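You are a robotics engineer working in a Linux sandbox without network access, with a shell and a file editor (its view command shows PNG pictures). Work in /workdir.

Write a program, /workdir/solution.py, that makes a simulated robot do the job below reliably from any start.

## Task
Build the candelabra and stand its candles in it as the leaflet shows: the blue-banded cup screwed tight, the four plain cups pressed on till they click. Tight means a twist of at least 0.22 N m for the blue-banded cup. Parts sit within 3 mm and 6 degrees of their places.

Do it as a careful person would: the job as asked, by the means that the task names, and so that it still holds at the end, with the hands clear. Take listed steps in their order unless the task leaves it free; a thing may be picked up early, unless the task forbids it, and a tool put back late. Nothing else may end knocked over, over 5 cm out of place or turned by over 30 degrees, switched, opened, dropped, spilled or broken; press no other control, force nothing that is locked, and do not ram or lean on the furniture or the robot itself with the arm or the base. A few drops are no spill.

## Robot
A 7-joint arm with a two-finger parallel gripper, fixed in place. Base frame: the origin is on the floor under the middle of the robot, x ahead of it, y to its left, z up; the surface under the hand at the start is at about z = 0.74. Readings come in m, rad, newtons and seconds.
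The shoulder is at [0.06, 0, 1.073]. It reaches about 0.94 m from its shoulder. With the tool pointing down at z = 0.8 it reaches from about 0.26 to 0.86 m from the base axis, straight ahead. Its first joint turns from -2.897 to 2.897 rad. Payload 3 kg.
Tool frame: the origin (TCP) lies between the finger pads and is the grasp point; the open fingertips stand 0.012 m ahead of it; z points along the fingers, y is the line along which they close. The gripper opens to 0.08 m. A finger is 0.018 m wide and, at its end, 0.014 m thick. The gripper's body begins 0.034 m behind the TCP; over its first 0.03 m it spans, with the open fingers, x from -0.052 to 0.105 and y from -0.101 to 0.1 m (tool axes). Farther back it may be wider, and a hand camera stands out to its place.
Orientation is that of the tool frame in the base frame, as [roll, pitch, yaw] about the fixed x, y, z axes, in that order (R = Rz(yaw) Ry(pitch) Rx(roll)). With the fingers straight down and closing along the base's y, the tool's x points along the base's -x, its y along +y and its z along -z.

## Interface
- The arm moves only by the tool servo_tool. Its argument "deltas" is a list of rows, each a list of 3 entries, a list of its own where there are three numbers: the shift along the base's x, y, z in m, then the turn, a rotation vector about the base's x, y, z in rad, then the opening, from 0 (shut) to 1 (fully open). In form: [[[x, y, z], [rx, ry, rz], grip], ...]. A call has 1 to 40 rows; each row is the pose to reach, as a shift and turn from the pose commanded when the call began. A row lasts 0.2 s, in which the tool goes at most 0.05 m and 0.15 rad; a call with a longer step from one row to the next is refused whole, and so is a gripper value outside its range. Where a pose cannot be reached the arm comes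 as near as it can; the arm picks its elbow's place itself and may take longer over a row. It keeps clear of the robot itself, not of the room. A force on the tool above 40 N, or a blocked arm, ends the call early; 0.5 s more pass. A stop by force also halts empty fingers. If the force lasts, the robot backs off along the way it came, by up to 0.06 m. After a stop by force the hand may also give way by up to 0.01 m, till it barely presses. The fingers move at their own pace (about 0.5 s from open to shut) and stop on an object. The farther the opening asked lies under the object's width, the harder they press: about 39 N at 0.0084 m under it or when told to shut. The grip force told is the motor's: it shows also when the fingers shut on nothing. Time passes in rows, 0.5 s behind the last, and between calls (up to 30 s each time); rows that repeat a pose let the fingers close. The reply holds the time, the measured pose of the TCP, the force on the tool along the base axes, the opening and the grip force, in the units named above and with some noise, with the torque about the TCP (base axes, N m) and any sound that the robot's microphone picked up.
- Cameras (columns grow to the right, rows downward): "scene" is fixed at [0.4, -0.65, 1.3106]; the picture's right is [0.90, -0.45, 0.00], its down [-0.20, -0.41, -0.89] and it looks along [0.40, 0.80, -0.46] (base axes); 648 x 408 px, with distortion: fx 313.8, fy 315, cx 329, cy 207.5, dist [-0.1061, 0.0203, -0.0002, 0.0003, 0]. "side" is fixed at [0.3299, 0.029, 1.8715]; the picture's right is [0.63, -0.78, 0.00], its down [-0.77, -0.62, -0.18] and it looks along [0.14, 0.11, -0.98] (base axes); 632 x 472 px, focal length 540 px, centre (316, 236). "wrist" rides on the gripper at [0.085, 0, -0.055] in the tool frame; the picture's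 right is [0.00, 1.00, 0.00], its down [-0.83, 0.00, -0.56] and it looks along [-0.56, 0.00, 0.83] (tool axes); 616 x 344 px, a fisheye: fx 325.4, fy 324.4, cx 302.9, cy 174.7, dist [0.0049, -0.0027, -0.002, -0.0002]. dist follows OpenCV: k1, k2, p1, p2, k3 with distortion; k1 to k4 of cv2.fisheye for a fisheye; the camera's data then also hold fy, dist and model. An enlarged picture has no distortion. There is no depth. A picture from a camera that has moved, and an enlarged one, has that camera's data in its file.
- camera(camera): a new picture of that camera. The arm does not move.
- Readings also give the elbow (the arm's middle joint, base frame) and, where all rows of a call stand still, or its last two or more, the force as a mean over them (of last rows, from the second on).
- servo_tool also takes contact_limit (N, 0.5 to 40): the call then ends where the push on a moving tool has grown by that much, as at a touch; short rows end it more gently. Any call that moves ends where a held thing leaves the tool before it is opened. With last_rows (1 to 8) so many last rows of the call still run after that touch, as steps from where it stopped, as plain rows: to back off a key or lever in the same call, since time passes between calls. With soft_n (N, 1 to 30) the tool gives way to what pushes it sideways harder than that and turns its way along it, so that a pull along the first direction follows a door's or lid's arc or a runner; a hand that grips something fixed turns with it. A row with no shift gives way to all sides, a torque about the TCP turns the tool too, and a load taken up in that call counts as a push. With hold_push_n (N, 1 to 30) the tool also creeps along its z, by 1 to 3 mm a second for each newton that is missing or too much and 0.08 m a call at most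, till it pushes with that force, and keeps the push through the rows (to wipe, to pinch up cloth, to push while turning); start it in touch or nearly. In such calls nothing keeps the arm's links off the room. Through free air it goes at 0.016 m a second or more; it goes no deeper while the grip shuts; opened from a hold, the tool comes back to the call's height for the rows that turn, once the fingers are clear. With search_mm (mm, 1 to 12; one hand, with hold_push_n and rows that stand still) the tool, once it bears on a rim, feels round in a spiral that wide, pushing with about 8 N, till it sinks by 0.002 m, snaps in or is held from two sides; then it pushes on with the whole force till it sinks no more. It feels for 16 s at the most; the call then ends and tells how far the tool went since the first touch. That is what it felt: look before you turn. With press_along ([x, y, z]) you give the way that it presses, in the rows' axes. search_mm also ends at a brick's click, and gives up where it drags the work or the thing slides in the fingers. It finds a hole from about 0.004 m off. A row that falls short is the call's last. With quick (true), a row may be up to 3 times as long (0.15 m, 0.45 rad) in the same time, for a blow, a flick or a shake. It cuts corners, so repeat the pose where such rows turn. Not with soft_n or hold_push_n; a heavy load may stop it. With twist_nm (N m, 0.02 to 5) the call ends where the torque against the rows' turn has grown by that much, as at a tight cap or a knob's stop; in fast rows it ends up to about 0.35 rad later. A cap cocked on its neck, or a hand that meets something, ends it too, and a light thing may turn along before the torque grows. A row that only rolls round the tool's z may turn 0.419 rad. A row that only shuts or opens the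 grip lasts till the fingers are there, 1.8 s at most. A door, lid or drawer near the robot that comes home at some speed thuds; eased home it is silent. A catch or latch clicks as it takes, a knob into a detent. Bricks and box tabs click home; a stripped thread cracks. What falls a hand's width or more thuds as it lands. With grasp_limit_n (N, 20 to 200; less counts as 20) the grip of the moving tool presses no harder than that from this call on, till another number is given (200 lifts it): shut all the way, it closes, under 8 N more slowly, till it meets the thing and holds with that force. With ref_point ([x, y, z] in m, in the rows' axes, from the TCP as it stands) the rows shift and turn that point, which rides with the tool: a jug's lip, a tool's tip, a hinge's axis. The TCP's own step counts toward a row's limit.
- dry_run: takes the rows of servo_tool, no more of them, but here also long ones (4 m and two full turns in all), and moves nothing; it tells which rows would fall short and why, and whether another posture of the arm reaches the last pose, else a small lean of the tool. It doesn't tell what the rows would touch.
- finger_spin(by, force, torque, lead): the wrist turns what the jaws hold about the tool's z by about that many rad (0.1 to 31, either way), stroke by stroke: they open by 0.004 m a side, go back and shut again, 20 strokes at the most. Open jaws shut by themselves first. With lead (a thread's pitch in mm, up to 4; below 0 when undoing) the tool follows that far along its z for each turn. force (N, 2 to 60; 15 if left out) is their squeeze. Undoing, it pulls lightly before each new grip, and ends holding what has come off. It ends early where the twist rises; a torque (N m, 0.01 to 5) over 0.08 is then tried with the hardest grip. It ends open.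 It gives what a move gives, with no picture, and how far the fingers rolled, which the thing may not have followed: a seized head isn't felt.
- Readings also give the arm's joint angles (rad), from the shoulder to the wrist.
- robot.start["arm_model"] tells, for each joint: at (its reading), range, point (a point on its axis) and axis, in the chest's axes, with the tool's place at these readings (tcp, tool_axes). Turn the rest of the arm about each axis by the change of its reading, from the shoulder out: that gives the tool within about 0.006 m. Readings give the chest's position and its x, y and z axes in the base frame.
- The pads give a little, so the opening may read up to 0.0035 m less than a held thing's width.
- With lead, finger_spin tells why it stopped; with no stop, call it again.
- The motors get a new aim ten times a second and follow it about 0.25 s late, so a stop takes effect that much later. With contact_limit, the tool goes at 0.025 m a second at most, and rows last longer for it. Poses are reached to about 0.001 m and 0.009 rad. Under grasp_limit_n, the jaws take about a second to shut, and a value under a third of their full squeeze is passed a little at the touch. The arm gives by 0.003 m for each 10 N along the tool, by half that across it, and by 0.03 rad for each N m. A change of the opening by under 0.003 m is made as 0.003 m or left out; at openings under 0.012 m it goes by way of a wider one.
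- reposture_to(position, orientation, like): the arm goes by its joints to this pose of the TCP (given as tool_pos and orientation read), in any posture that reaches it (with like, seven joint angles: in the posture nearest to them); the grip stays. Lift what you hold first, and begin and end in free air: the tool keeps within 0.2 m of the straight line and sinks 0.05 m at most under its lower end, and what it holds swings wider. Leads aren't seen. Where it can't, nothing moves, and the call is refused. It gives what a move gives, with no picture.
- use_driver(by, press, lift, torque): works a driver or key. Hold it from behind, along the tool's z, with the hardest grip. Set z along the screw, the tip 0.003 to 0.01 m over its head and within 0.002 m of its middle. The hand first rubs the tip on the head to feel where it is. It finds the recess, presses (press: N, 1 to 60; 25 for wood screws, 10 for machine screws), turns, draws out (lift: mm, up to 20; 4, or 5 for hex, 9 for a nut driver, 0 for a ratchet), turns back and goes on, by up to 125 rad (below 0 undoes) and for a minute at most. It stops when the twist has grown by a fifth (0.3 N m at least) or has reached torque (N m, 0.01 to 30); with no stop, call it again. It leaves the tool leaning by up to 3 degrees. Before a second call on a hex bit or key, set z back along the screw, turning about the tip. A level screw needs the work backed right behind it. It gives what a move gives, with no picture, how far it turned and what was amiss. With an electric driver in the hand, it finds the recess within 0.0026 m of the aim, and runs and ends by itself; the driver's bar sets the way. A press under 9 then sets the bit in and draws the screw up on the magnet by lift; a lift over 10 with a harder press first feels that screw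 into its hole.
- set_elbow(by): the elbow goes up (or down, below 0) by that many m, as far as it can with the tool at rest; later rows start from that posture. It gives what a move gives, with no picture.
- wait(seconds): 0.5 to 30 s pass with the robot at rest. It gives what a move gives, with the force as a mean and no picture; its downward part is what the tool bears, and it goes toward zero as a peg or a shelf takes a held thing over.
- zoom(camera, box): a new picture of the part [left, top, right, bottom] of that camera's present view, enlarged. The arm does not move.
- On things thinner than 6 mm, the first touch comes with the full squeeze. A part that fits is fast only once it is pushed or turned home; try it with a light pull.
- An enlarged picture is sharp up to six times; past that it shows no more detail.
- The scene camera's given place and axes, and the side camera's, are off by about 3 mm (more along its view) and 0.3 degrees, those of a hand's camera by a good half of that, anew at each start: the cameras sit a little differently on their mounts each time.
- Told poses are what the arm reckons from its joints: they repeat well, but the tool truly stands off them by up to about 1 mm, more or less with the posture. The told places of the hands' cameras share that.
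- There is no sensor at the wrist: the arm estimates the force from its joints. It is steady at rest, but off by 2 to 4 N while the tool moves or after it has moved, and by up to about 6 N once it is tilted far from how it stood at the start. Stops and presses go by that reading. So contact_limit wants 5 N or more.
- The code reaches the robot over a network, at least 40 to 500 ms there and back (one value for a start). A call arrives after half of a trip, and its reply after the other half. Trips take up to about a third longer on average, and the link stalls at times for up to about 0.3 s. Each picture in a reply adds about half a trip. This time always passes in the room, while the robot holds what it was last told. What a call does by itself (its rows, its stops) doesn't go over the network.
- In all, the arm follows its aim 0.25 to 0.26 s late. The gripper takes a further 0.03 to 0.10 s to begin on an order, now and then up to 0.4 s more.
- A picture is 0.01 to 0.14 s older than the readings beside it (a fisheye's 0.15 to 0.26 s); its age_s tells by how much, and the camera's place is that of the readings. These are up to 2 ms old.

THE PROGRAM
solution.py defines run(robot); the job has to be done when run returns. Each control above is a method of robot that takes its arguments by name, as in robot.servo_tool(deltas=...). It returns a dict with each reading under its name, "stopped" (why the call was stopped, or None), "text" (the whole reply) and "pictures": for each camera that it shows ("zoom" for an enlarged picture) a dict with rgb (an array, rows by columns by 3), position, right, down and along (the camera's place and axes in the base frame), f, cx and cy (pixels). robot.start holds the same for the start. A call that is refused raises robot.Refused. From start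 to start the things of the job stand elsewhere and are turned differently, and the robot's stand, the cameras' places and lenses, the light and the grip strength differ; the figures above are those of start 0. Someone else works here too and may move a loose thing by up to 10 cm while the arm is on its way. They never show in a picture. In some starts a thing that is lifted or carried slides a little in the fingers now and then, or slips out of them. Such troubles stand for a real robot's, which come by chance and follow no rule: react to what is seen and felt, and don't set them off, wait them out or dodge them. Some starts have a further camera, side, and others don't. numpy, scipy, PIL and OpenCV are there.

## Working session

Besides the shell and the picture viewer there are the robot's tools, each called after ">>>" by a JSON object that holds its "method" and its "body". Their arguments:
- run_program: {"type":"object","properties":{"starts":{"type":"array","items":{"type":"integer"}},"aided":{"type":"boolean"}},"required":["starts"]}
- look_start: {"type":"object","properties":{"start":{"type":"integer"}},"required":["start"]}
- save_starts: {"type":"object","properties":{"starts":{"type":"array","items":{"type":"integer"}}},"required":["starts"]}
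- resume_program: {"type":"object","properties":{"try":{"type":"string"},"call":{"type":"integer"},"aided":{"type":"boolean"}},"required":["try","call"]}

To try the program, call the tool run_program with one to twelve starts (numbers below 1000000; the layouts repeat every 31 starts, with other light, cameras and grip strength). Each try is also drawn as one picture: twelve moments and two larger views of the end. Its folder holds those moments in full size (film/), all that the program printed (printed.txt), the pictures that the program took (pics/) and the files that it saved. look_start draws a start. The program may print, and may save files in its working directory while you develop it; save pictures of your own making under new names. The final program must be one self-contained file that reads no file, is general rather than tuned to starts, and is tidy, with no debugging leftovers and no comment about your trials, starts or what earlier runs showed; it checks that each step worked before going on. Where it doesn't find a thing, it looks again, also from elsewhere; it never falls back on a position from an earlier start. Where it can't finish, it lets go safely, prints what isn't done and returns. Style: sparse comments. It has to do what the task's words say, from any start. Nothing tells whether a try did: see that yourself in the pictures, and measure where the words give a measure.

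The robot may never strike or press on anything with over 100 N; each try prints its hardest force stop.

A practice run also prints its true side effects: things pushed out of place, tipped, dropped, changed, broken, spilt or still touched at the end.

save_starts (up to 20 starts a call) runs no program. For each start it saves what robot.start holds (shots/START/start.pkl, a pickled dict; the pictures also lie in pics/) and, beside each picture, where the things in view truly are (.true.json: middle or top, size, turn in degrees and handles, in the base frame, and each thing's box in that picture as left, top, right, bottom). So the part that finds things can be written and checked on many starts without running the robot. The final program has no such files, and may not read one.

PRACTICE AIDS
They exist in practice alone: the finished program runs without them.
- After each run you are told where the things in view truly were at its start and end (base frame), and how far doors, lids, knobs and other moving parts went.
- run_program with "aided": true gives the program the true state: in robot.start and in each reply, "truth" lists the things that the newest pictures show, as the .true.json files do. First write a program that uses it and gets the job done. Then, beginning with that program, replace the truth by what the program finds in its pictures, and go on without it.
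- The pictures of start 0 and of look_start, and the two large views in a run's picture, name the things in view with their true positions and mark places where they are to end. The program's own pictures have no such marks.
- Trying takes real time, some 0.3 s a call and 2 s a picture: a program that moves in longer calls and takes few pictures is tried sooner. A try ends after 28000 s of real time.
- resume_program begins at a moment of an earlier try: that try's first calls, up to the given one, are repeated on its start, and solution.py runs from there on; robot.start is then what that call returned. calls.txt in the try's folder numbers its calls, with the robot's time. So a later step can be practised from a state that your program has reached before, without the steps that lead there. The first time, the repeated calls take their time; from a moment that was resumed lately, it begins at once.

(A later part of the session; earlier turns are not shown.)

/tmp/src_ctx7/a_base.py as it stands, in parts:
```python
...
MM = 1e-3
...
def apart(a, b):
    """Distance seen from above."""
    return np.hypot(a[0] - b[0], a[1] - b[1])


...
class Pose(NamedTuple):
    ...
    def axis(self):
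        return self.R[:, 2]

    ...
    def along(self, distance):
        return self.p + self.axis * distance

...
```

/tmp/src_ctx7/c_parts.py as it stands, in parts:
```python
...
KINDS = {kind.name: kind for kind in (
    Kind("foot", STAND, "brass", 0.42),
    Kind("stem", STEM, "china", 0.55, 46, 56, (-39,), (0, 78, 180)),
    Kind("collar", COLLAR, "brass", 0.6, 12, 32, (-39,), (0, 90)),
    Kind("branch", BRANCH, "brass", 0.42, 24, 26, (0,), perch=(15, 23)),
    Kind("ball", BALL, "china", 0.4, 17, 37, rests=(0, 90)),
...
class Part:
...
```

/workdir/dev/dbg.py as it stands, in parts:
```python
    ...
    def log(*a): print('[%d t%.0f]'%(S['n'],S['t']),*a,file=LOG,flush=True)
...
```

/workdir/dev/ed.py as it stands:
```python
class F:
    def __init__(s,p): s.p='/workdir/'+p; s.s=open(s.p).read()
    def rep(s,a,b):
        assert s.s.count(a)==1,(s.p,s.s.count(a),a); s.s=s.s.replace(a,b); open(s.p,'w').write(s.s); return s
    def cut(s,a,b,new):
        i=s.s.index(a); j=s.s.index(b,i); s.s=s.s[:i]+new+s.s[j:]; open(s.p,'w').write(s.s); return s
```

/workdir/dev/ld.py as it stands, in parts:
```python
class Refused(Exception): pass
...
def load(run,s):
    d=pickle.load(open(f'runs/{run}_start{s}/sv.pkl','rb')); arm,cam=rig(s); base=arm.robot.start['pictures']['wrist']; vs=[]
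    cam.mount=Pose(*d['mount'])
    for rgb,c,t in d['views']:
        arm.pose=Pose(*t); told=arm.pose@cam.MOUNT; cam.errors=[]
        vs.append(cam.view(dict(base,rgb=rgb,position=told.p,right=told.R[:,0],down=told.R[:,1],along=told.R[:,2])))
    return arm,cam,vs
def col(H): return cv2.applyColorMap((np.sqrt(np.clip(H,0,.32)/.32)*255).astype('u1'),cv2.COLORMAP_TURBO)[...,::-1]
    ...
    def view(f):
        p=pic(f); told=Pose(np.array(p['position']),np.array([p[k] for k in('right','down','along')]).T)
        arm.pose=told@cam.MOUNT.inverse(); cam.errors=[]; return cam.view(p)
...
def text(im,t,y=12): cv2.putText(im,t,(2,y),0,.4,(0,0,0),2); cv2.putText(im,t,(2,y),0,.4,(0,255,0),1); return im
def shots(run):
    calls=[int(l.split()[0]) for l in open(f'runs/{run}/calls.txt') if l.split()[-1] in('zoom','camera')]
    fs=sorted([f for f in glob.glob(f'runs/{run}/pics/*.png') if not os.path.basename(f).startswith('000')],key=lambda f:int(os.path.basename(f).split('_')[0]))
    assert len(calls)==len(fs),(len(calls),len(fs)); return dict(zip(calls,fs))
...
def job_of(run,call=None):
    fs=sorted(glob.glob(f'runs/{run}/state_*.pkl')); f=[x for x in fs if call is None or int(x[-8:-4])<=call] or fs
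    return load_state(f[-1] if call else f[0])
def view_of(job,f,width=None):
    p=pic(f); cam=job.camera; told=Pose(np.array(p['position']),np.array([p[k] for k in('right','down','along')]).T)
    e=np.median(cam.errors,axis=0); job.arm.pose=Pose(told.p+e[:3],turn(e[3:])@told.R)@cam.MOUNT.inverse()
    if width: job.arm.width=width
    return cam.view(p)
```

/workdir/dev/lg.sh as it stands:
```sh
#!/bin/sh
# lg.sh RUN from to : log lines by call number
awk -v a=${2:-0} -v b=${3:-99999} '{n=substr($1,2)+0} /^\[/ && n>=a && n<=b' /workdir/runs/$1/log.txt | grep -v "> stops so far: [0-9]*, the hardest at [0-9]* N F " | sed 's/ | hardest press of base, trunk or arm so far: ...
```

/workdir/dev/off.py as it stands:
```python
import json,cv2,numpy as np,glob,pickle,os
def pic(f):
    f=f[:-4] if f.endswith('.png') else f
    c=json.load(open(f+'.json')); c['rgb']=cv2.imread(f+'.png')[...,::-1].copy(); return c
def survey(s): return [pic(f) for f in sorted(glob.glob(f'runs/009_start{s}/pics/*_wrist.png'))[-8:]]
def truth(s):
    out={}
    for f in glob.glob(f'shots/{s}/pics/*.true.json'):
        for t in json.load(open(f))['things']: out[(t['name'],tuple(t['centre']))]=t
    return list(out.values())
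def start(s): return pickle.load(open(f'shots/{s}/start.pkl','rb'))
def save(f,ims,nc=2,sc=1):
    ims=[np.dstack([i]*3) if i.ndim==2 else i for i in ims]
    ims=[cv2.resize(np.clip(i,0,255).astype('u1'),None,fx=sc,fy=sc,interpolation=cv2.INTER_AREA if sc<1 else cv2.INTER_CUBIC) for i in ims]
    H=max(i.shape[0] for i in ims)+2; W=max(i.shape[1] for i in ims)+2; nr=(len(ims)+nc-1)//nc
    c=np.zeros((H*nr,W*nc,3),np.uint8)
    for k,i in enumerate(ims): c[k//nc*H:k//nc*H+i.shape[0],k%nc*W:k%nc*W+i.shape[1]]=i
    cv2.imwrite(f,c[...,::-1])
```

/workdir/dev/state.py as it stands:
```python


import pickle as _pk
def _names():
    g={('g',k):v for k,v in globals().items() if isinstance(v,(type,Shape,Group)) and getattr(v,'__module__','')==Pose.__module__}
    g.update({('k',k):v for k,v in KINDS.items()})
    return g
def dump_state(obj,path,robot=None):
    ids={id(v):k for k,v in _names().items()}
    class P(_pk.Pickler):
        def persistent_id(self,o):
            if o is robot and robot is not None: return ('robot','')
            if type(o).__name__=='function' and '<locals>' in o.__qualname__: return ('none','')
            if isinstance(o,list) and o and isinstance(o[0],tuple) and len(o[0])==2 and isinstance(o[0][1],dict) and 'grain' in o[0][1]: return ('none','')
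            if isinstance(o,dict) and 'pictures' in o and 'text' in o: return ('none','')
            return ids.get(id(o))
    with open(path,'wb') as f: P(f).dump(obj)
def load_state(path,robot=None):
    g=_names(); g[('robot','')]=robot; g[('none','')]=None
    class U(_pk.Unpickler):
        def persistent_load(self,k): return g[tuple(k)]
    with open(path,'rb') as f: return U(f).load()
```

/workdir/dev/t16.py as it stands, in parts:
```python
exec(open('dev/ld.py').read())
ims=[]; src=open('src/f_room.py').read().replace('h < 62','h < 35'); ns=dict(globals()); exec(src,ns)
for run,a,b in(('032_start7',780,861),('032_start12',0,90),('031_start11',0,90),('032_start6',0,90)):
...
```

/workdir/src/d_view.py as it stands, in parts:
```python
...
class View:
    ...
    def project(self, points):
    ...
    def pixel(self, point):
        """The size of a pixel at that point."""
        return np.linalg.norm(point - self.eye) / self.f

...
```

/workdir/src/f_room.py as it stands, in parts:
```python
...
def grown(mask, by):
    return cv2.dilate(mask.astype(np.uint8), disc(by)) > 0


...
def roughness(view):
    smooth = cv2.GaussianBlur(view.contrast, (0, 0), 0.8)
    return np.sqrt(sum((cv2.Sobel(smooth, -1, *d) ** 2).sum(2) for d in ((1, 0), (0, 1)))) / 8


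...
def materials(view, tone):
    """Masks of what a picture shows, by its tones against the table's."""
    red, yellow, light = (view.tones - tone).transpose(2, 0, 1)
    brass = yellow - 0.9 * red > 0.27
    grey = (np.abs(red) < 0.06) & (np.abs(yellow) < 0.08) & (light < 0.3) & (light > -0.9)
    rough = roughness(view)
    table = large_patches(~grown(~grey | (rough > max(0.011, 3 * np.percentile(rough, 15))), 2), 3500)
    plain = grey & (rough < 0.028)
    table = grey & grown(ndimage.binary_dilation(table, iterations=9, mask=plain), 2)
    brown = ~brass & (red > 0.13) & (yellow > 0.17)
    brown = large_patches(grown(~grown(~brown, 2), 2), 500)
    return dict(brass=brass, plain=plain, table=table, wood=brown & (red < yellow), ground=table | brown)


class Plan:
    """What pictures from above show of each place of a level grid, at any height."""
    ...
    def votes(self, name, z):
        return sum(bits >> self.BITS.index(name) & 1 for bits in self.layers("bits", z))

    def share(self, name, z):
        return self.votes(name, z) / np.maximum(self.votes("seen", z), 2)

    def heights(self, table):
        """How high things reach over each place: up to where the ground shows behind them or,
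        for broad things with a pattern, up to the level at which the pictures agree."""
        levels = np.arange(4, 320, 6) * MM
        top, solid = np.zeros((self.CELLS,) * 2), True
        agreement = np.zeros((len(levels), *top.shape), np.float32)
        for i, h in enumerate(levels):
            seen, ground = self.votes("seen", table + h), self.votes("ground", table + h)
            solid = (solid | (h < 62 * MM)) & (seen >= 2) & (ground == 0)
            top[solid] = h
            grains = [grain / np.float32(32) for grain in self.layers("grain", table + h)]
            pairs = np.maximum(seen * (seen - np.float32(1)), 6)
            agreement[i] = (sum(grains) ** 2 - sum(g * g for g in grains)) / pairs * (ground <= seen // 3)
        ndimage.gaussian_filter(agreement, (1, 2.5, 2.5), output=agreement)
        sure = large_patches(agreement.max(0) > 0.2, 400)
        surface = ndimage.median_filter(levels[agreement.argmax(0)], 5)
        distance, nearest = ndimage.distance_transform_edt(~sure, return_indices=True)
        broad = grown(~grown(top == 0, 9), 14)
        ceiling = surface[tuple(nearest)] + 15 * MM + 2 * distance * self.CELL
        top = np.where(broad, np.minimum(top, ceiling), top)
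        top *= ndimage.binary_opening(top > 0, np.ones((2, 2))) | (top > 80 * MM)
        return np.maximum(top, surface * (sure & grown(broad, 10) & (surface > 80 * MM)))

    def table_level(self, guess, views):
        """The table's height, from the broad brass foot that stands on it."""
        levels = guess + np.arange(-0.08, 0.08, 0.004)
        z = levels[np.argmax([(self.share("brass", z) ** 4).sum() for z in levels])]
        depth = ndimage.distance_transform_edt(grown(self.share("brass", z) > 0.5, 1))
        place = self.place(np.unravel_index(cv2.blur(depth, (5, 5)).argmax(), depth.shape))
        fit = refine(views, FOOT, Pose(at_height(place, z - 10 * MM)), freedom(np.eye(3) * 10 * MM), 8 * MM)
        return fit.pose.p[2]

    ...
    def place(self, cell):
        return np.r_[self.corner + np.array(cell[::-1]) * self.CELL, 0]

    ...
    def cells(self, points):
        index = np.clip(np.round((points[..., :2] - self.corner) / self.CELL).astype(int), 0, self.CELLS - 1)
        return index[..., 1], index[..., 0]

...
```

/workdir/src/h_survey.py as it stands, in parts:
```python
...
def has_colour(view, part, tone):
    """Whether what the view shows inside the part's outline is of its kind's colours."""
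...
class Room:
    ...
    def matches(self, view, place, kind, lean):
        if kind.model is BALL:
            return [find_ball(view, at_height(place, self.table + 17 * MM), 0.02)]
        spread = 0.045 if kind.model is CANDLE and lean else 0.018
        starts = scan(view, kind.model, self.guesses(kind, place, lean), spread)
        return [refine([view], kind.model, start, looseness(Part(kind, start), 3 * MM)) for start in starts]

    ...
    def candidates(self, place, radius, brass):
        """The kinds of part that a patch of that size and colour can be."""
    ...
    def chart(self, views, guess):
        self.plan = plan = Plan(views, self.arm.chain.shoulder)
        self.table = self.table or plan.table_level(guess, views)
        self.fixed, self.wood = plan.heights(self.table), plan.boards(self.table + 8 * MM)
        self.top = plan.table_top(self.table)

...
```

View /workdir/pics/t.png

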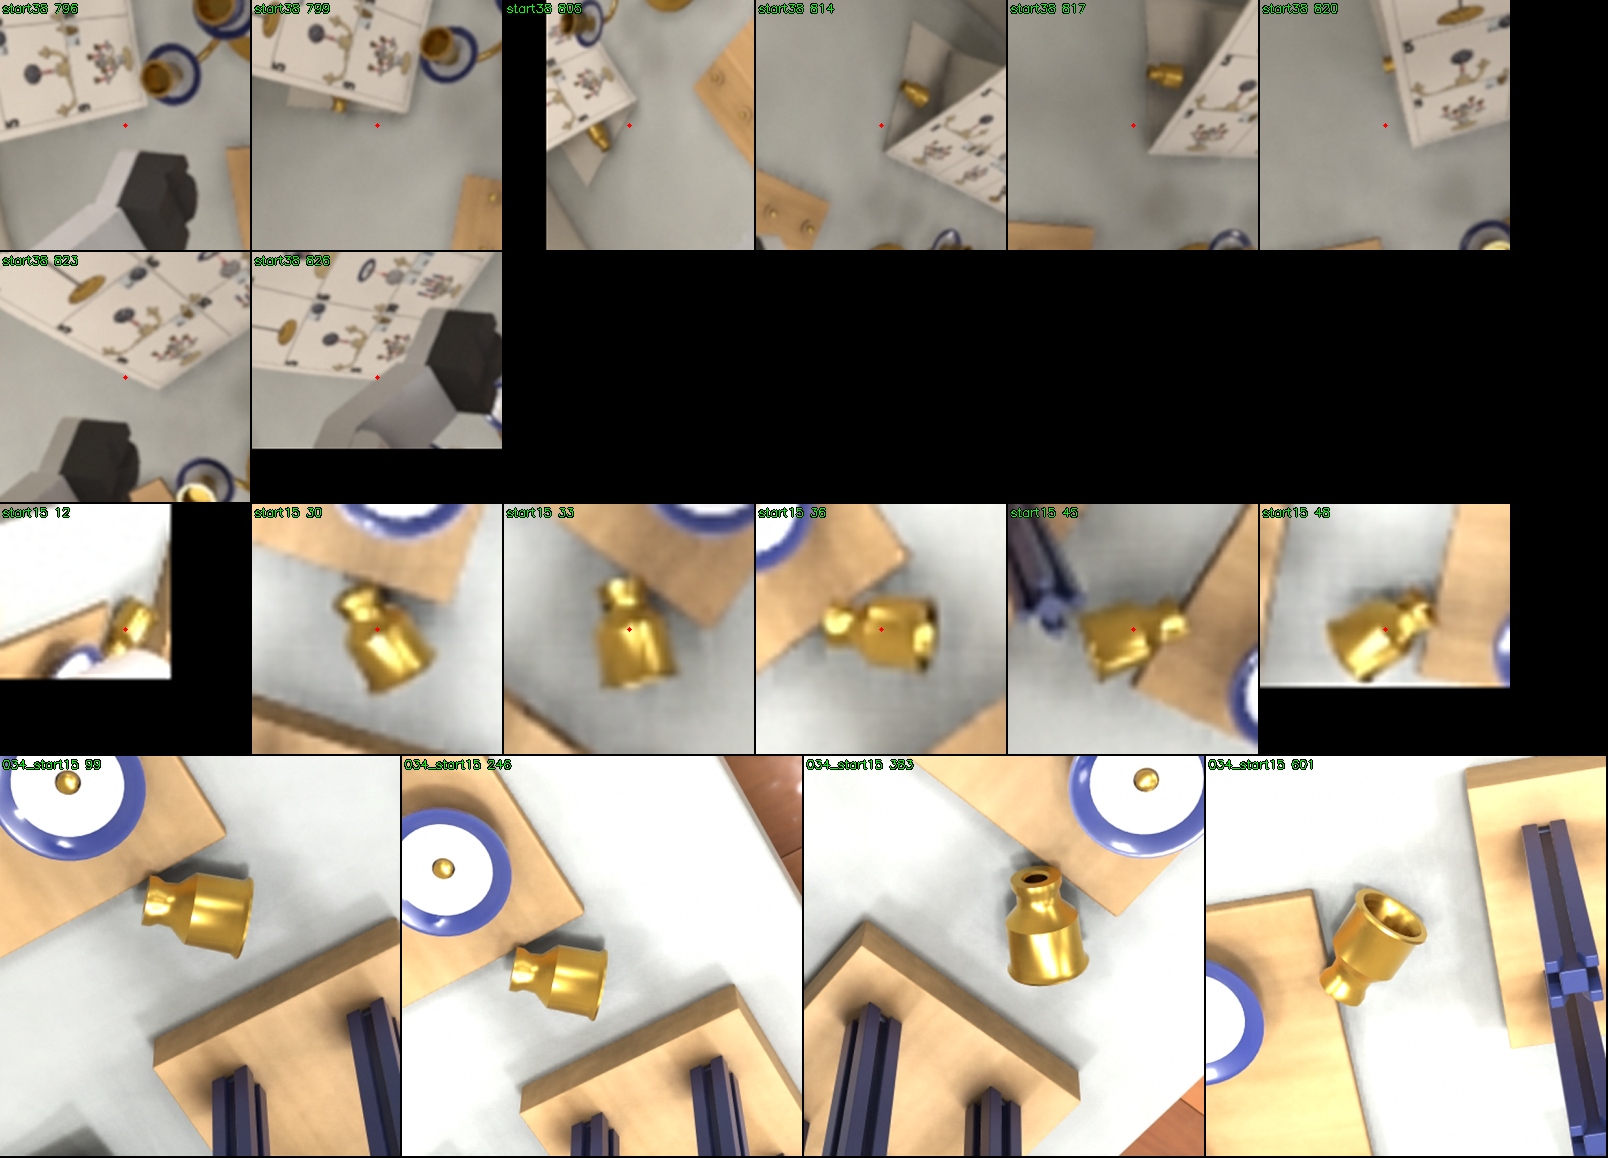

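```bash
cd /workdir && cat dev/why.py | head -30; cat > /tmp/a.py <<'E'
exec(open('dev/ld.py').read())
run='034_start15'; job=job_of(run); sh=shots(run); room=job.room; print(room.plan.tone, room.table, [np.round(s*1e3) for s in room.strangers if apart(s,[.118,.516])<.04])
k=KINDS['plain cup']
for n in (99,246,383,601):
    v=view_of(job,sh[n],.08); place=v.camera.along((room.table+.015-v.eye[2])/v.camera.axis[2]); place[2]=0
    for lean in (87.5,76,100):
        for m in room.matches(v,place,k,lean)[:2]:
            p=Part(k,m.pose); u,w=v.project(p.surface); mask=np.zeros(v.rgb.shape[:2],bool); mask[w.astype(int),u.astype(int)]=True
            gap=1.5*MM/v.pixel(p.centre); mask=~grown(~grown(mask,gap),1.4*gap); t=v.tones[mask]-room.plan.tone
            print(n,lean,'%.2f'%m.score,np.round(p.centre*1e3),has_colour(v,p,room.plan.tone),'brass %.2f blue %.2f sat %.2f'%((t[:,1]-.9*t[:,0]>.2).mean(),(t[:,1]<-.08).mean(),(v.rgb[mask].max(1)>248).mean()))
E
python /tmp/a.py
```

```text
exec(open('dev/ld.py').read())
ims=[]
for spec in sys.argv[1:]:
    run,call,x,y=spec.split(','); job=job_of(run,int(call)); room,hand=job.room,job.hand
    p=min(room.loose,key=lambda p:apart(p.pose.p,[float(x)/1e3,float(y)/1e3])); print('==',spec,p.kind.name,'reach %.3f'%apart(p.centre,job.arm.chain.shoulder))
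    G=grips(p,ANY_TILT+(30,)); rel=room.relief(p); R=rel.risks([g.pose for g in G],[g.opening for g in G])
    sl=job.arm.chain.solve([g.pose for g in G])[1]
    print(' '.join('f%.0ft%.0f:%s'%(heading(-G[i].pose.R[:,0])/DEG,np.arcsin(-G[i].pose.R[2,0])/DEG,'/'.join('%.0f'%r for r in R[i:i+3])) for i in range(0,len(G),3) if len(G)<99 or R[i]<200))
    for i in np.argsort(R)[:2]:
        g=G[i]; im=col(np.maximum(rel.top,0)).copy(); H=g.pose.point(hand_points(round(g.opening/MM))); c=rel.cells(H); bad=H[:,2]<rel.maps[0][c]
        im[rel.cells(p.surface)]=(200,200,200); low=H[:,2]<.775; im[c[0][low],c[1][low]]=(255,255,255); im[c[0][bad],c[1][bad]]=(255,0,255)
        q=job.arm.chain.solve([g.pose])[0]; print('  best',R[i].round(),'hand',rel.within(H),'arm',rel.arm_within(q)[:,0])
        r,k=rel.cells(p.centre); ims.append(cv2.resize(im[r-65:r+65,k-65:k+65][::-1],None,fx=3,fy=3,interpolation=0))
save('pics/t.png',ims,4)
[-0.01  0.03  5.47] 0.7397840635577816 [array([112., 532.,   0.]), array([104., 492.,   0.]), array([108., 532.,   0.]), array([108., 528.,   0.])]
99 87.5 0.81 [118. 517. 754.] True brass 0.97 blue 0.00 sat 0.13
99 87.5 0.64 [118. 516. 754.] True brass 0.97 blue 0.00 sat 0.14
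99 76 0.61 [118. 516. 755.] True brass 0.97 blue 0.00 sat 0.13
99 76 0.65 [118. 517. 754.] True brass 0.97 blue 0.00 sat 0.14
99 100 0.43 [118. 516. 757.] True brass 0.81 blue 0.00 sat 0.13
99 100 0.19 [111. 524. 758.] False brass 0.72 blue 0.00 sat 0.08
246 87.5 0.72 [119. 517. 754.] True brass 0.96 blue 0.00 sat 0.19
246 87.5 0.66 [118. 516. 756.] True brass 0.96 blue 0.00 sat 0.19
246 76 0.64 [118. 516. 755.] True brass 0.96 blue 0.00 sat 0.19
246 76 0.65 [118. 516. 755.] True brass 0.96 blue 0.00 sat 0.19
246 100 0.33 [119. 510. 755.] False brass 0.71 blue 0.00 sat 0.19
246 100 0.48 [118. 515. 757.] True brass 0.80 blue 0.00 sat 0.19
383 87.5 0.86 [117. 517. 752.] True brass 0.91 blue 0.00 sat 0.23
383 87.5 0.25 [109. 522. 755.] False brass 0.70 blue 0.00 sat 0.23
383 76 0.88 [117. 517. 752.] True brass 0.91 blue 0.00 sat 0.23
383 76 0.88 [117. 517. 752.] True brass 0.91 blue 0.00 sat 0.23
383 100 0.87 [118. 517. 754.] True brass 0.91 blue 0.00 sat 0.23
383 100 0.50 [119. 516. 756.] True brass 0.88 blue 0.00 sat 0.23
601 87.5 0.84 [119. 516. 754.] True brass 0.95 blue 0.00 sat 0.12
601 87.5 0.55 [119. 516. 753.] True brass 0.95 blue 0.00 sat 0.12
601 76 0.71 [119. 516. 753.] True brass 0.95 blue 0.00 sat 0.12
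601 76 0.35 [114. 521. 754.] False brass 0.62 blue 0.00 sat 0.08
601 100 0.84 [119. 516. 755.] True brass 0.95 blue 0.00 sat 0.12
601 100 0.48 [119. 516. 755.] True brass 0.94 blue 0.00 sat 0.12
```

```bash
cd /workdir && W=150 dev/lg.sh 034_start15 2160 2180 | head; echo ...; W=150 dev/lg.sh 034_start15 3130 3470 | grep -v "<servo" | head -50
```

```text
[2162 t4116] SURVEY table 0.7398 {'plain cup': 1, 'blue candle': 4, 'cream candle': 1} cpu 982
[2165 t4127] sight branch 0.88 (569.1 353.0 111.3) lean 0.1@-2 [-0.3  1.  -0.1]
[2165 t4127] follow_arms -0.0
[2165 t4127] SET_ASIDE plain cup (533.5 433.4 13.5) lean 87.3@-172
[2165 t4127] PINCH
[2167 t4139]   <servo_tool> heard: pop | stopped in row 8: the force on the tool passed its limit at 40 N (the readings are from after the stop); the 
[2168 t4143] PRINT plain cup on arm 4: the arm met something on its way
[2168 t4143] RECOVER (3,) w80.1 (510.4 437.3 346.8) f120 t-45
[2173 t4149] follow_foot 0.3722698 [0. 0. 0.]
...
[3131 t5806] sight plain cup 0.10 None None
[3131 t5806] PRINT plain cup on arm 4: no plain cup was found
[3131 t5806] RECOVER (7,) w80.1 (515.4 251.0 251.3) f20 t11
[3136 t5813] follow_foot 0.5092593 [0. 0. 0.]
[3374 t6217] SURVEY table 0.7398 {'plain cup': 1, 'blue candle': 4, 'cream candle': 1} cpu 1505
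[3377 t6226] sight branch 0.82 (569.6 353.7 111.2) lean 0.1@-2 [ 0.2  1.7 -0.2]
[3377 t6226] follow_arms -0.0
[3377 t6226] SET_ASIDE plain cup (533.7 433.3 13.5) lean 87.3@-172
[3377 t6226] PINCH
[3378 t6240] TWISTED False [ 1.3  0.4 -0.5  1.6 -0.3  1.4  2. ] [ 1.3  0.9 -0.5  1.7 -0.2  0.8  2.1] [ 1.5  1.  -0.7  1.7  0.2  0.8  1.9] -1.00 [0 0 0
[3383 t6247] sight plain cup 0.95 (534.5 433.9 13.3) lean 87.5@-172 [ 0.9  0.6 -0.2]
[3386 t6256] shut w42.3
[3386 t6256] GRASP plain cup (513.1 435.0 16.4) f-60 t30 w42.3 44N q [ 1.5  1.  -0.7  1.7  0.2  0.8  1.9]
[3391 t6271] RELEASE (637.8 71.3 21.7) f-92 t3 part (657.3 62.2 16.5) lean 87.5@160 w42.3 q [ 0.8  0.7 -0.5  2.1  0.8  0.3  1.2]
[3397 t6282] find_again True (657.5 60.8 13.7) lean 87.6@163
[3398 t6288] TWISTED False [-0.1 -0.2  0.2  2.1 -0.2  0.7  0.6] [ 0.   0.5 -0.   2.2 -1.8  0.1  2. ] [ 0.7  0.8 -0.5  2.3 -0.1 -0.3  0.7] -1.00 [0 0 0
[3401 t6294] hub off predicted 50 planned 62 [ 0.7  0.6 -0.7  2.2 -1.  -0.2  1.6]
[3402 t6294] sight plain cup 0.92 (657.5 62.0 13.1) lean 86.7@164 [-0.1  1.3 -0.6]
[3405 t6302] shut w29.7
[3405 t6302] GRASP plain cup (633.0 69.1 16.8) f-17 t30 w29.7 44N q [ 0.8  0.9 -0.8  2.2 -0.9 -0.3  1.6]
[3409 t6312] review 1.00 d [ 0.1 -0.   0.2] turn [0.1 0.4 0.1] w29.7
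[3411 t6317] RELEASE (642.0 66.3 26.5) f-40 t-56 part (640.0 67.9 0.9) lean 0.8@32 w29.7 q [-0.1  1.1  0.1  1.2  0.4  1.7  0.5]
[3416 t6327] sight plain cup 0.91 (640.9 67.7 0.1) lean 0.2@178 [ 0.9 -0.3  0.3]
[3419 t6335] shut w30.0
[3419 t6335] GRASP plain cup (641.3 67.2 27.6) f-45 t0 w30.0 44N q [ 0.2  0.6 -0.1  2.1  0.1  0.5  0.8]
[3422 t6341] review 0.96 d [0.4 0.3 0.5] turn [-0.5 -0.1 -0. ] w30.0
[3423 t6341] seat 1.00 (551.6 266.4 136.1) lean 0.0@0 [-0.3  0.6  0. ]
[3424 t6344] lower from (552.2 266.2 152.3) lean 0.4@162
[3426 t6349] lowered True 1.2 (552.1 266.1 137.3) lean 0.4@162 F [1.7 0.3 3.1]
[3430 t6357] RELEASE (552.2 265.9 163.5) f-67 t-0 part (552.2 266.4 136.0) lean 0.5@-165 w30.0 q [0.5 0.3 0.  2.2 0.  0.7 1.7]
[3434 t6365] sight plain cup 0.94 (551.8 266.6 136.2) lean 0.1@-117 [0.2 0.2 0.1]
[3434 t6365] == done fit plain cup on arm 4  real 3691 cpu 1527
[3437 t6374] sight blue candle 0.93 (802.9 157.5 6.4) lean 0.0@130 [-0.7  0.9  0.3]
[3440 t6381] shut w19.9
[3440 t6381] GRASP blue candle (802.9 157.4 87.1) f-45 t-0 w19.9 44N q [ 0.2  1.  -0.   1.2  0.   1.   1. ]
[3443 t6388] review 0.97 d [-1.2  0.1  2.2] turn [ 0.  -1.1 -0. ] w19.9
[3444 t6388] seat 0.93 (656.7 334.1 152.8) lean 0.0@0 [ 1.1 -1.3  0. ]
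[3445 t6391] lower from (657.3 335.2 180.9) lean 0.0@-145
[3448 t6398] lowered True 0.7 (657.4 334.0 153.5) lean 0.0@157 F [1.5 0.1 5.3]
[3448 t6398] RELEASE (657.4 333.8 235.7) f-45 t-1 part (657.4 334.0 153.5) lean 0.0@157 w19.9 q [ 0.5  0.5  0.1  1.6 -0.   1.   1.3]
[3452 t6404] sight blue candle 0.96 (656.5 334.6 152.8) lean 0.4@-46 [-0.2  0.4  0. ]
[3452 t6404] == done fit blue candle on arm 1  real 3715 cpu 1533
[3455 t6413] sight blue candle 0.92 (837.1 117.5 6.4) lean 0.0@-65 [-0.2  1.1  0.2]
[3458 t6420] shut w19.9
[3458 t6420] GRASP blue candle (836.3 117.5 87.1) f-45 t0 w19.9 44N q [ 0.2  1.1 -0.   1.   0.   1.1  0.9]
[3462 t6430] review 0.96 d [-2.1  0.4  0.5] turn [-0.3 -1.5  0. ] w19.9
[3463 t6430] find_seat failed; best 0.96
[3463 t6430] PRINT blue candle on arm 2: the place for the blue candle is not where it was
[3463 t6430] RECOVER (1,) w19.9 (597.7 426.5 293.9) f-51 t-0
[3468 t6443] RELEASE (639.8 67.2 81.5) f-49 t-2 part (639.8 67.7 1.0) lean 0.0@-88 w19.9 q [ 0.2  0.5 -0.1  2.1  0.1  0.6  0.9]
```

```bash
cd /workdir && cat > /tmp/a.py <<'E'
exec(open('dev/ld.py').read())
run='034_start15'; job=job_of(run); sh=shots(run); room=job.room
vs=[view_of(job,f,.08) for n,f in sh.items() if n<75 and 'wrist' in f]
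room.chart(vs,.74); plan=room.plan; brass=plan.share('brass',room.table+.016)
a=col(room.fixed).copy(); b=np.dstack([(brass*255).astype('u1')]*3)
for s in ([.112,.532,0],[.104,.492,0]):
    s=np.array(s); r=ndimage.distance_transform_edt((room.fixed>.01)|(brass>.7))[plan.cells(s)]*.004; print(r,[k.name for k in room.candidates(s,r,brass)])
c=cv2.imread('runs/034_start15/fits/2162_map.png')[...,::-1]
f=lambda im:cv2.resize(np.ascontiguousarray(im[220:470,230:480][::-1]),(500,500),interpolation=0)
save('pics/t.png',[f(a),f(b),cv2.resize(np.ascontiguousarray(c[30:280,110:360]),(500,500),interpolation=0)],3)
E
python /tmp/a.py; grep -A1 "^\[2167" runs/034_start15/log.txt | cut -c1-420
```

```text
0.02683281572999748 ['stem', 'pan']
0.004 ['blue candle', 'cream candle']
[2167 t4139]   <servo_tool> heard: pop | stopped in row 8: the force on the tool passed its limit at 40 N (the readings are from after the stop); the commanded pose is now the measured one F [0.3 1.4 1.5] z141.3 w79.8 
[2168 t4143] PRINT plain cup on arm 4: the arm met something on its way
```

View /workdir/pics/t.png

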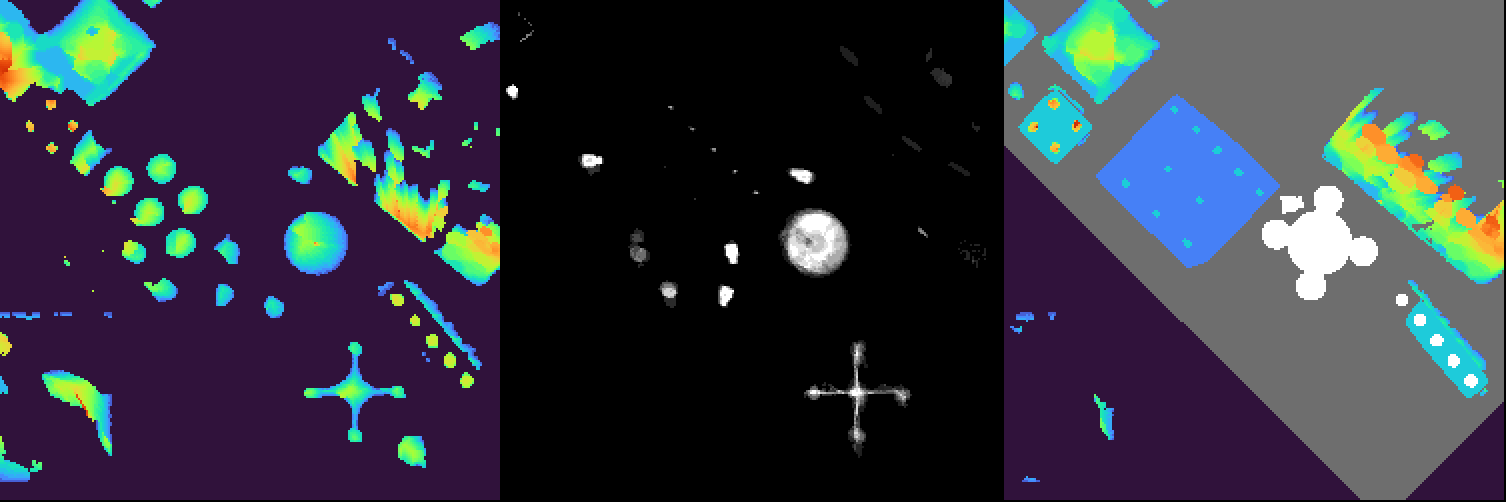

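```bash
cd /workdir && cat > /tmp/a.py <<'E'
exec(open('dev/ld.py').read())
run='034_start15'; job=job_of(run); sh=shots(run); room=job.room
vs=[view_of(job,f,.08) for n,f in sh.items() if n<75 and 'wrist' in f]
ims=[]
for i in (5,6,7,14,15,16):
    v=vs[i]; m=materials(v,room.plan.tone); im=v.rgb.astype('u1').copy(); im[m['table']]=(im[m['table']]*np.array([.7,1,.7])).astype('u1'); ims.append(cv2.resize(im,None,fx=.85,fy=.85))
save('pics/t.png',ims,3)
E
python /tmp/a.py
```

```text
(no output)
```

View /workdir/pics/t.png

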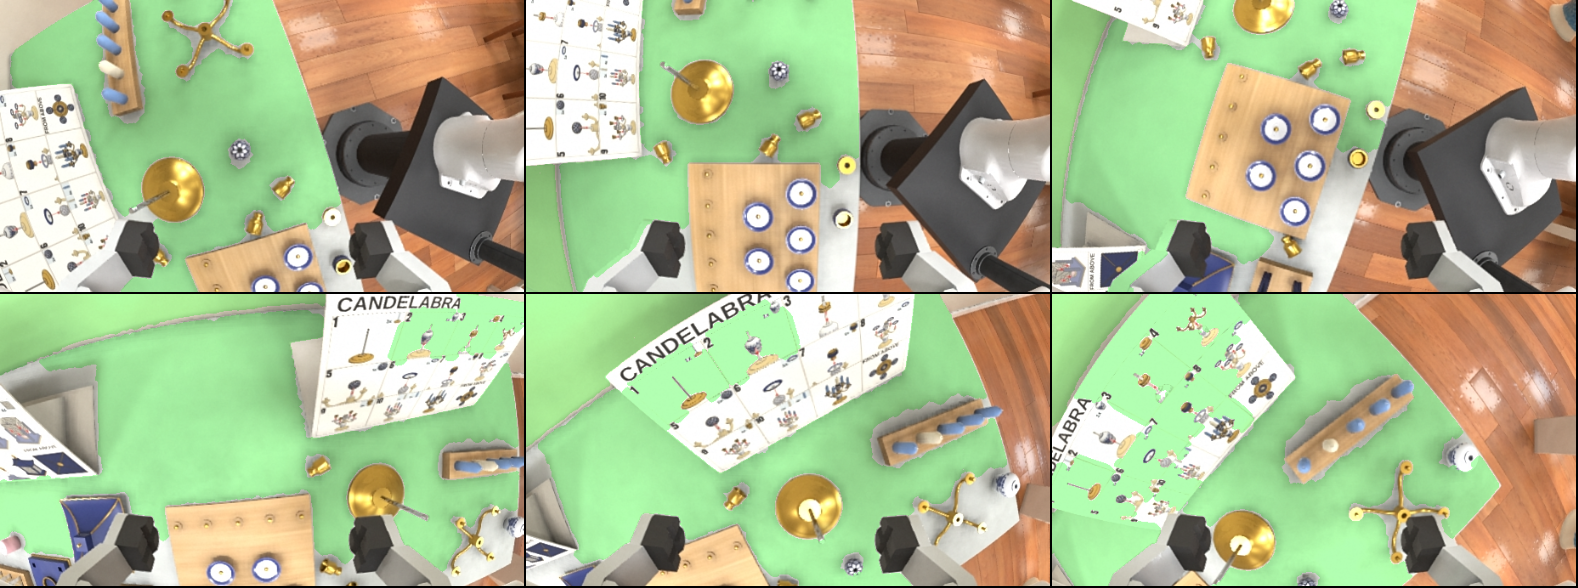

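```bash
cd /workdir && cat > /tmp/h.py <<'E'
exec(open('dev/ld.py').read())
import inspect,textwrap
src=open('src/f_room.py').read(); a=src.index('    def heights'); b=src.index('    def table_level'); H=textwrap.dedent(src[a:b])
run=sys.argv[1]; job=job_of(run); sh=shots(run); room=job.room
vs=[view_of(job,f,.08) for n,f in sh.items() if n<75 and 'wrist' in f]
plan=Plan(vs,job.arm.chain.shoulder); out=[]
for rep in ([],[('(ground <= seen // 3)','(ground - self.votes("table", table + h) <= seen // 3)'),('broad = grown(~grown(top == 0, 9), 14)','broad = grown(~grown(top == 0, 9), 14)'),('sure & grown(broad, 10) &','sure &')]):
    s=H
    for x,y in rep: assert x in s; s=s.replace(x,y)
    exec(s); out.append(heights(plan,room.table))
np.save('/tmp/h_%s.npy'%run,np.array(out))
E
for r in 034_start15 034_start38 034_start43 033_start9; do python /tmp/h.py $r & done; wait; python - <<'E'
import os; os.chdir('/workdir'); exec(open('dev/ld.py').read())
ims=[]
for k in (0,1):
  for r in '034_start15 034_start38 034_start43 033_start9'.split():
    h=np.load('/tmp/h_%s.npy'%r)[k]; ims.append(text(cv2.resize(np.ascontiguousarray(col(h)[230:510,210:490][::-1]),(380,380),interpolation=0),r))
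save('pics/t.png',ims,4)
E
```

```text
(no output)
```

View /workdir/pics/t.png

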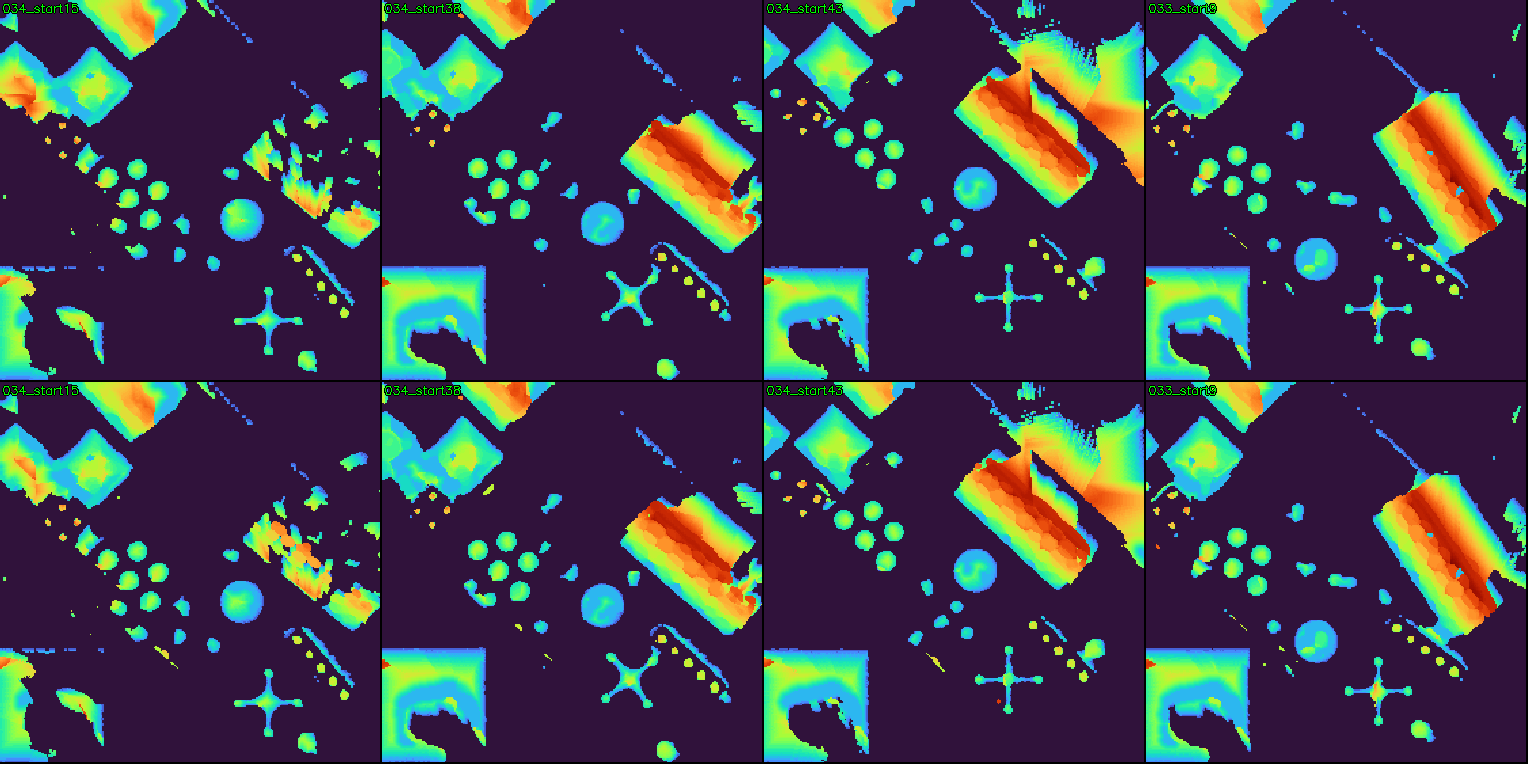

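```bash
cd /workdir && cat > /tmp/a.py <<'E'
exec(open('dev/ld.py').read())
run='034_start15'; job=job_of(run); sh=shots(run); room=job.room
vs=[view_of(job,f,.08) for n,f in sh.items() if n<75 and 'wrist' in f]
ims=[]
for i in (5,7,13,14,15,16):
    v=vs[i]; im=np.clip((v.rgb.astype(float)-205)*5,0,255).astype('u1'); im[v.rgb.min(2)>250]=(255,0,255); ims.append(cv2.resize(im,None,fx=.7,fy=.7))
save('pics/t.png',ims,3)
for r in sorted(glob.glob('runs/03[1-4]_*')):
    try: t=job_of(r[5:]).room.plan.tone; print(r[5:],np.round(np.exp(t[2])-8),end='; ')
    except Exception as e: pass
E
python /tmp/a.py
```

```text
031_start10 159.0; 031_start11 155.0; 031_start12 169.0; 031_start4 173.0; 031_start6 167.0; 031_start7 169.0; 031_start8 167.0; 032_start10 159.0; 032_start12 169.0; 032_start6 167.0; 032_start7 175.0; 033_start11 155.0; 033_start13 172.0; 033_start14 158.0; 033_start9 191.0; 034_start15 230.0; 034_start38 158.0; 034_start43 128.0; 034_start65 161.0; 
```

View /workdir/pics/t.png

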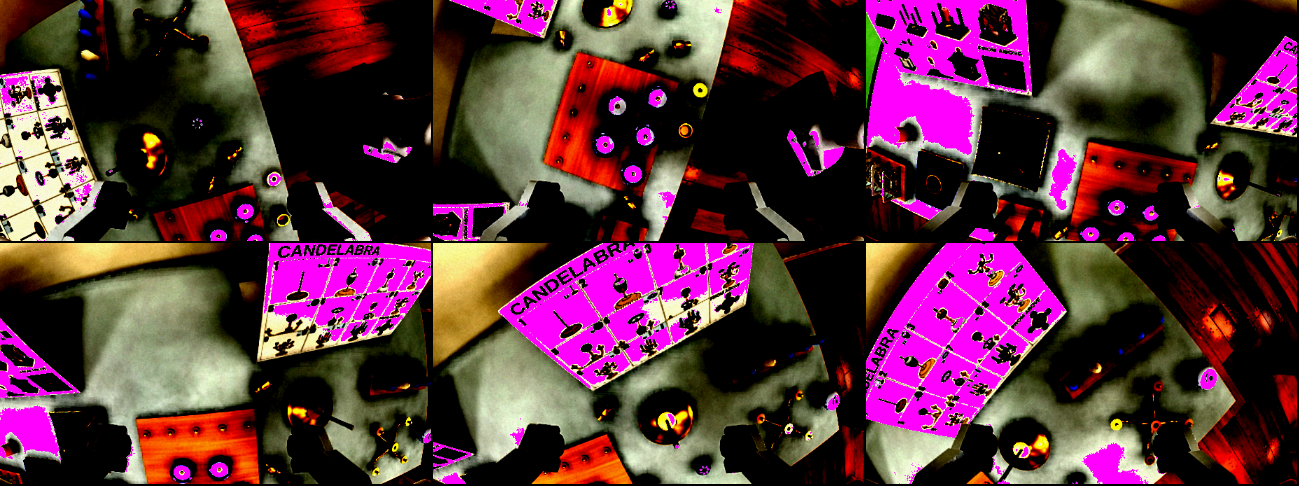

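```bash
cd /workdir && cat > /tmp/e.py <<'E'
exec(open('dev/ed.py').read())
F('src/f_room.py').rep('''    rough = roughness(view)
    table = large''','''    if tone[2] < np.log(250):
        grey &= ~grown(view.rgb.min(2) > 250, 1)  # white paper burns out before the table does
    rough = roughness(view)
    table = large''')
E
python /tmp/e.py; cat > /tmp/h.py <<'E'
exec(open('dev/ld.py').read())
run,a,b=sys.argv[1].split(','); job=job_of(run); sh=shots(run); room=job.room
vs=[view_of(job,f,.08) for n,f in sh.items() if int(a)<n<int(b) and 'wrist' in f]
room.chart(vs,.74); np.save('/tmp/h_%s.npy'%sys.argv[1],room.fixed)
E
L="034_start15,0,75 034_start15,150,270 034_start15,1005,1110 033_start9,0,75"; for r in $L; do python /tmp/h.py $r & done; wait; python - $L <<'E'
import os; os.chdir('/workdir'); exec(open('dev/ld.py').read())
save('pics/t.png',[text(cv2.resize(np.ascontiguousarray(col(np.load('/tmp/h_%s.npy'%r))[230:510,210:490][::-1]),(380,380),interpolation=0),r) for r in sys.argv[1:]],4)
E
```

```text
Traceback (most recent call last):
  File "/tmp/h.py", line 4, in <module>
    room.chart(vs,.74); np.save('/tmp/h_%s.npy'%sys.argv[1],room.fixed)
    ~~~~~~~~~~^^^^^^^^
  File "<string>", line 1081, in chart
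  File "<string>", line 727, in __init__
  File "<string>", line 697, in table_tone
ValueError: need at least one array to concatenate
Traceback (most recent call last):
  File "<stdin>", line 2, in <module>
FileNotFoundError: [Errno 2] No such file or directory: '/tmp/h_034_start15,150,270.npy'
```

View /workdir/pics/t.png

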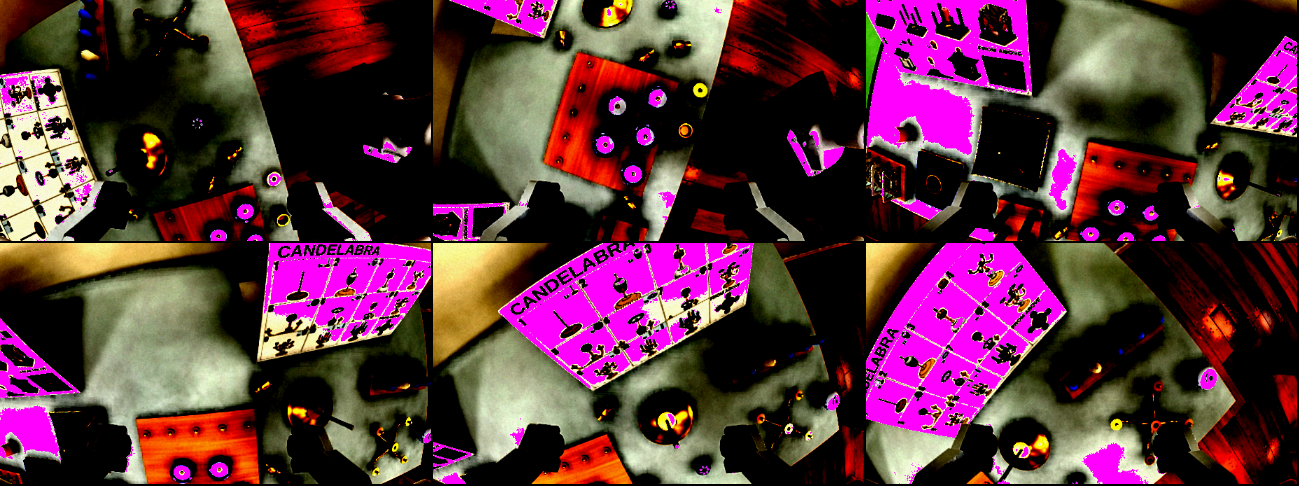

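```bash
cd /workdir && python /tmp/h.py 034_start15,294,385; L="034_start15,0,75 034_start15,294,385 034_start15,1005,1110 033_start9,0,75"; python - $L <<'E'
import os; os.chdir('/workdir'); exec(open('dev/ld.py').read())
save('pics/t.png',[text(cv2.resize(np.ascontiguousarray(col(np.load('/tmp/h_%s.npy'%r))[230:510,210:490][::-1]),(380,380),interpolation=0),r) for r in sys.argv[1:]],4); print('ok')
E
```

```text
ok
```

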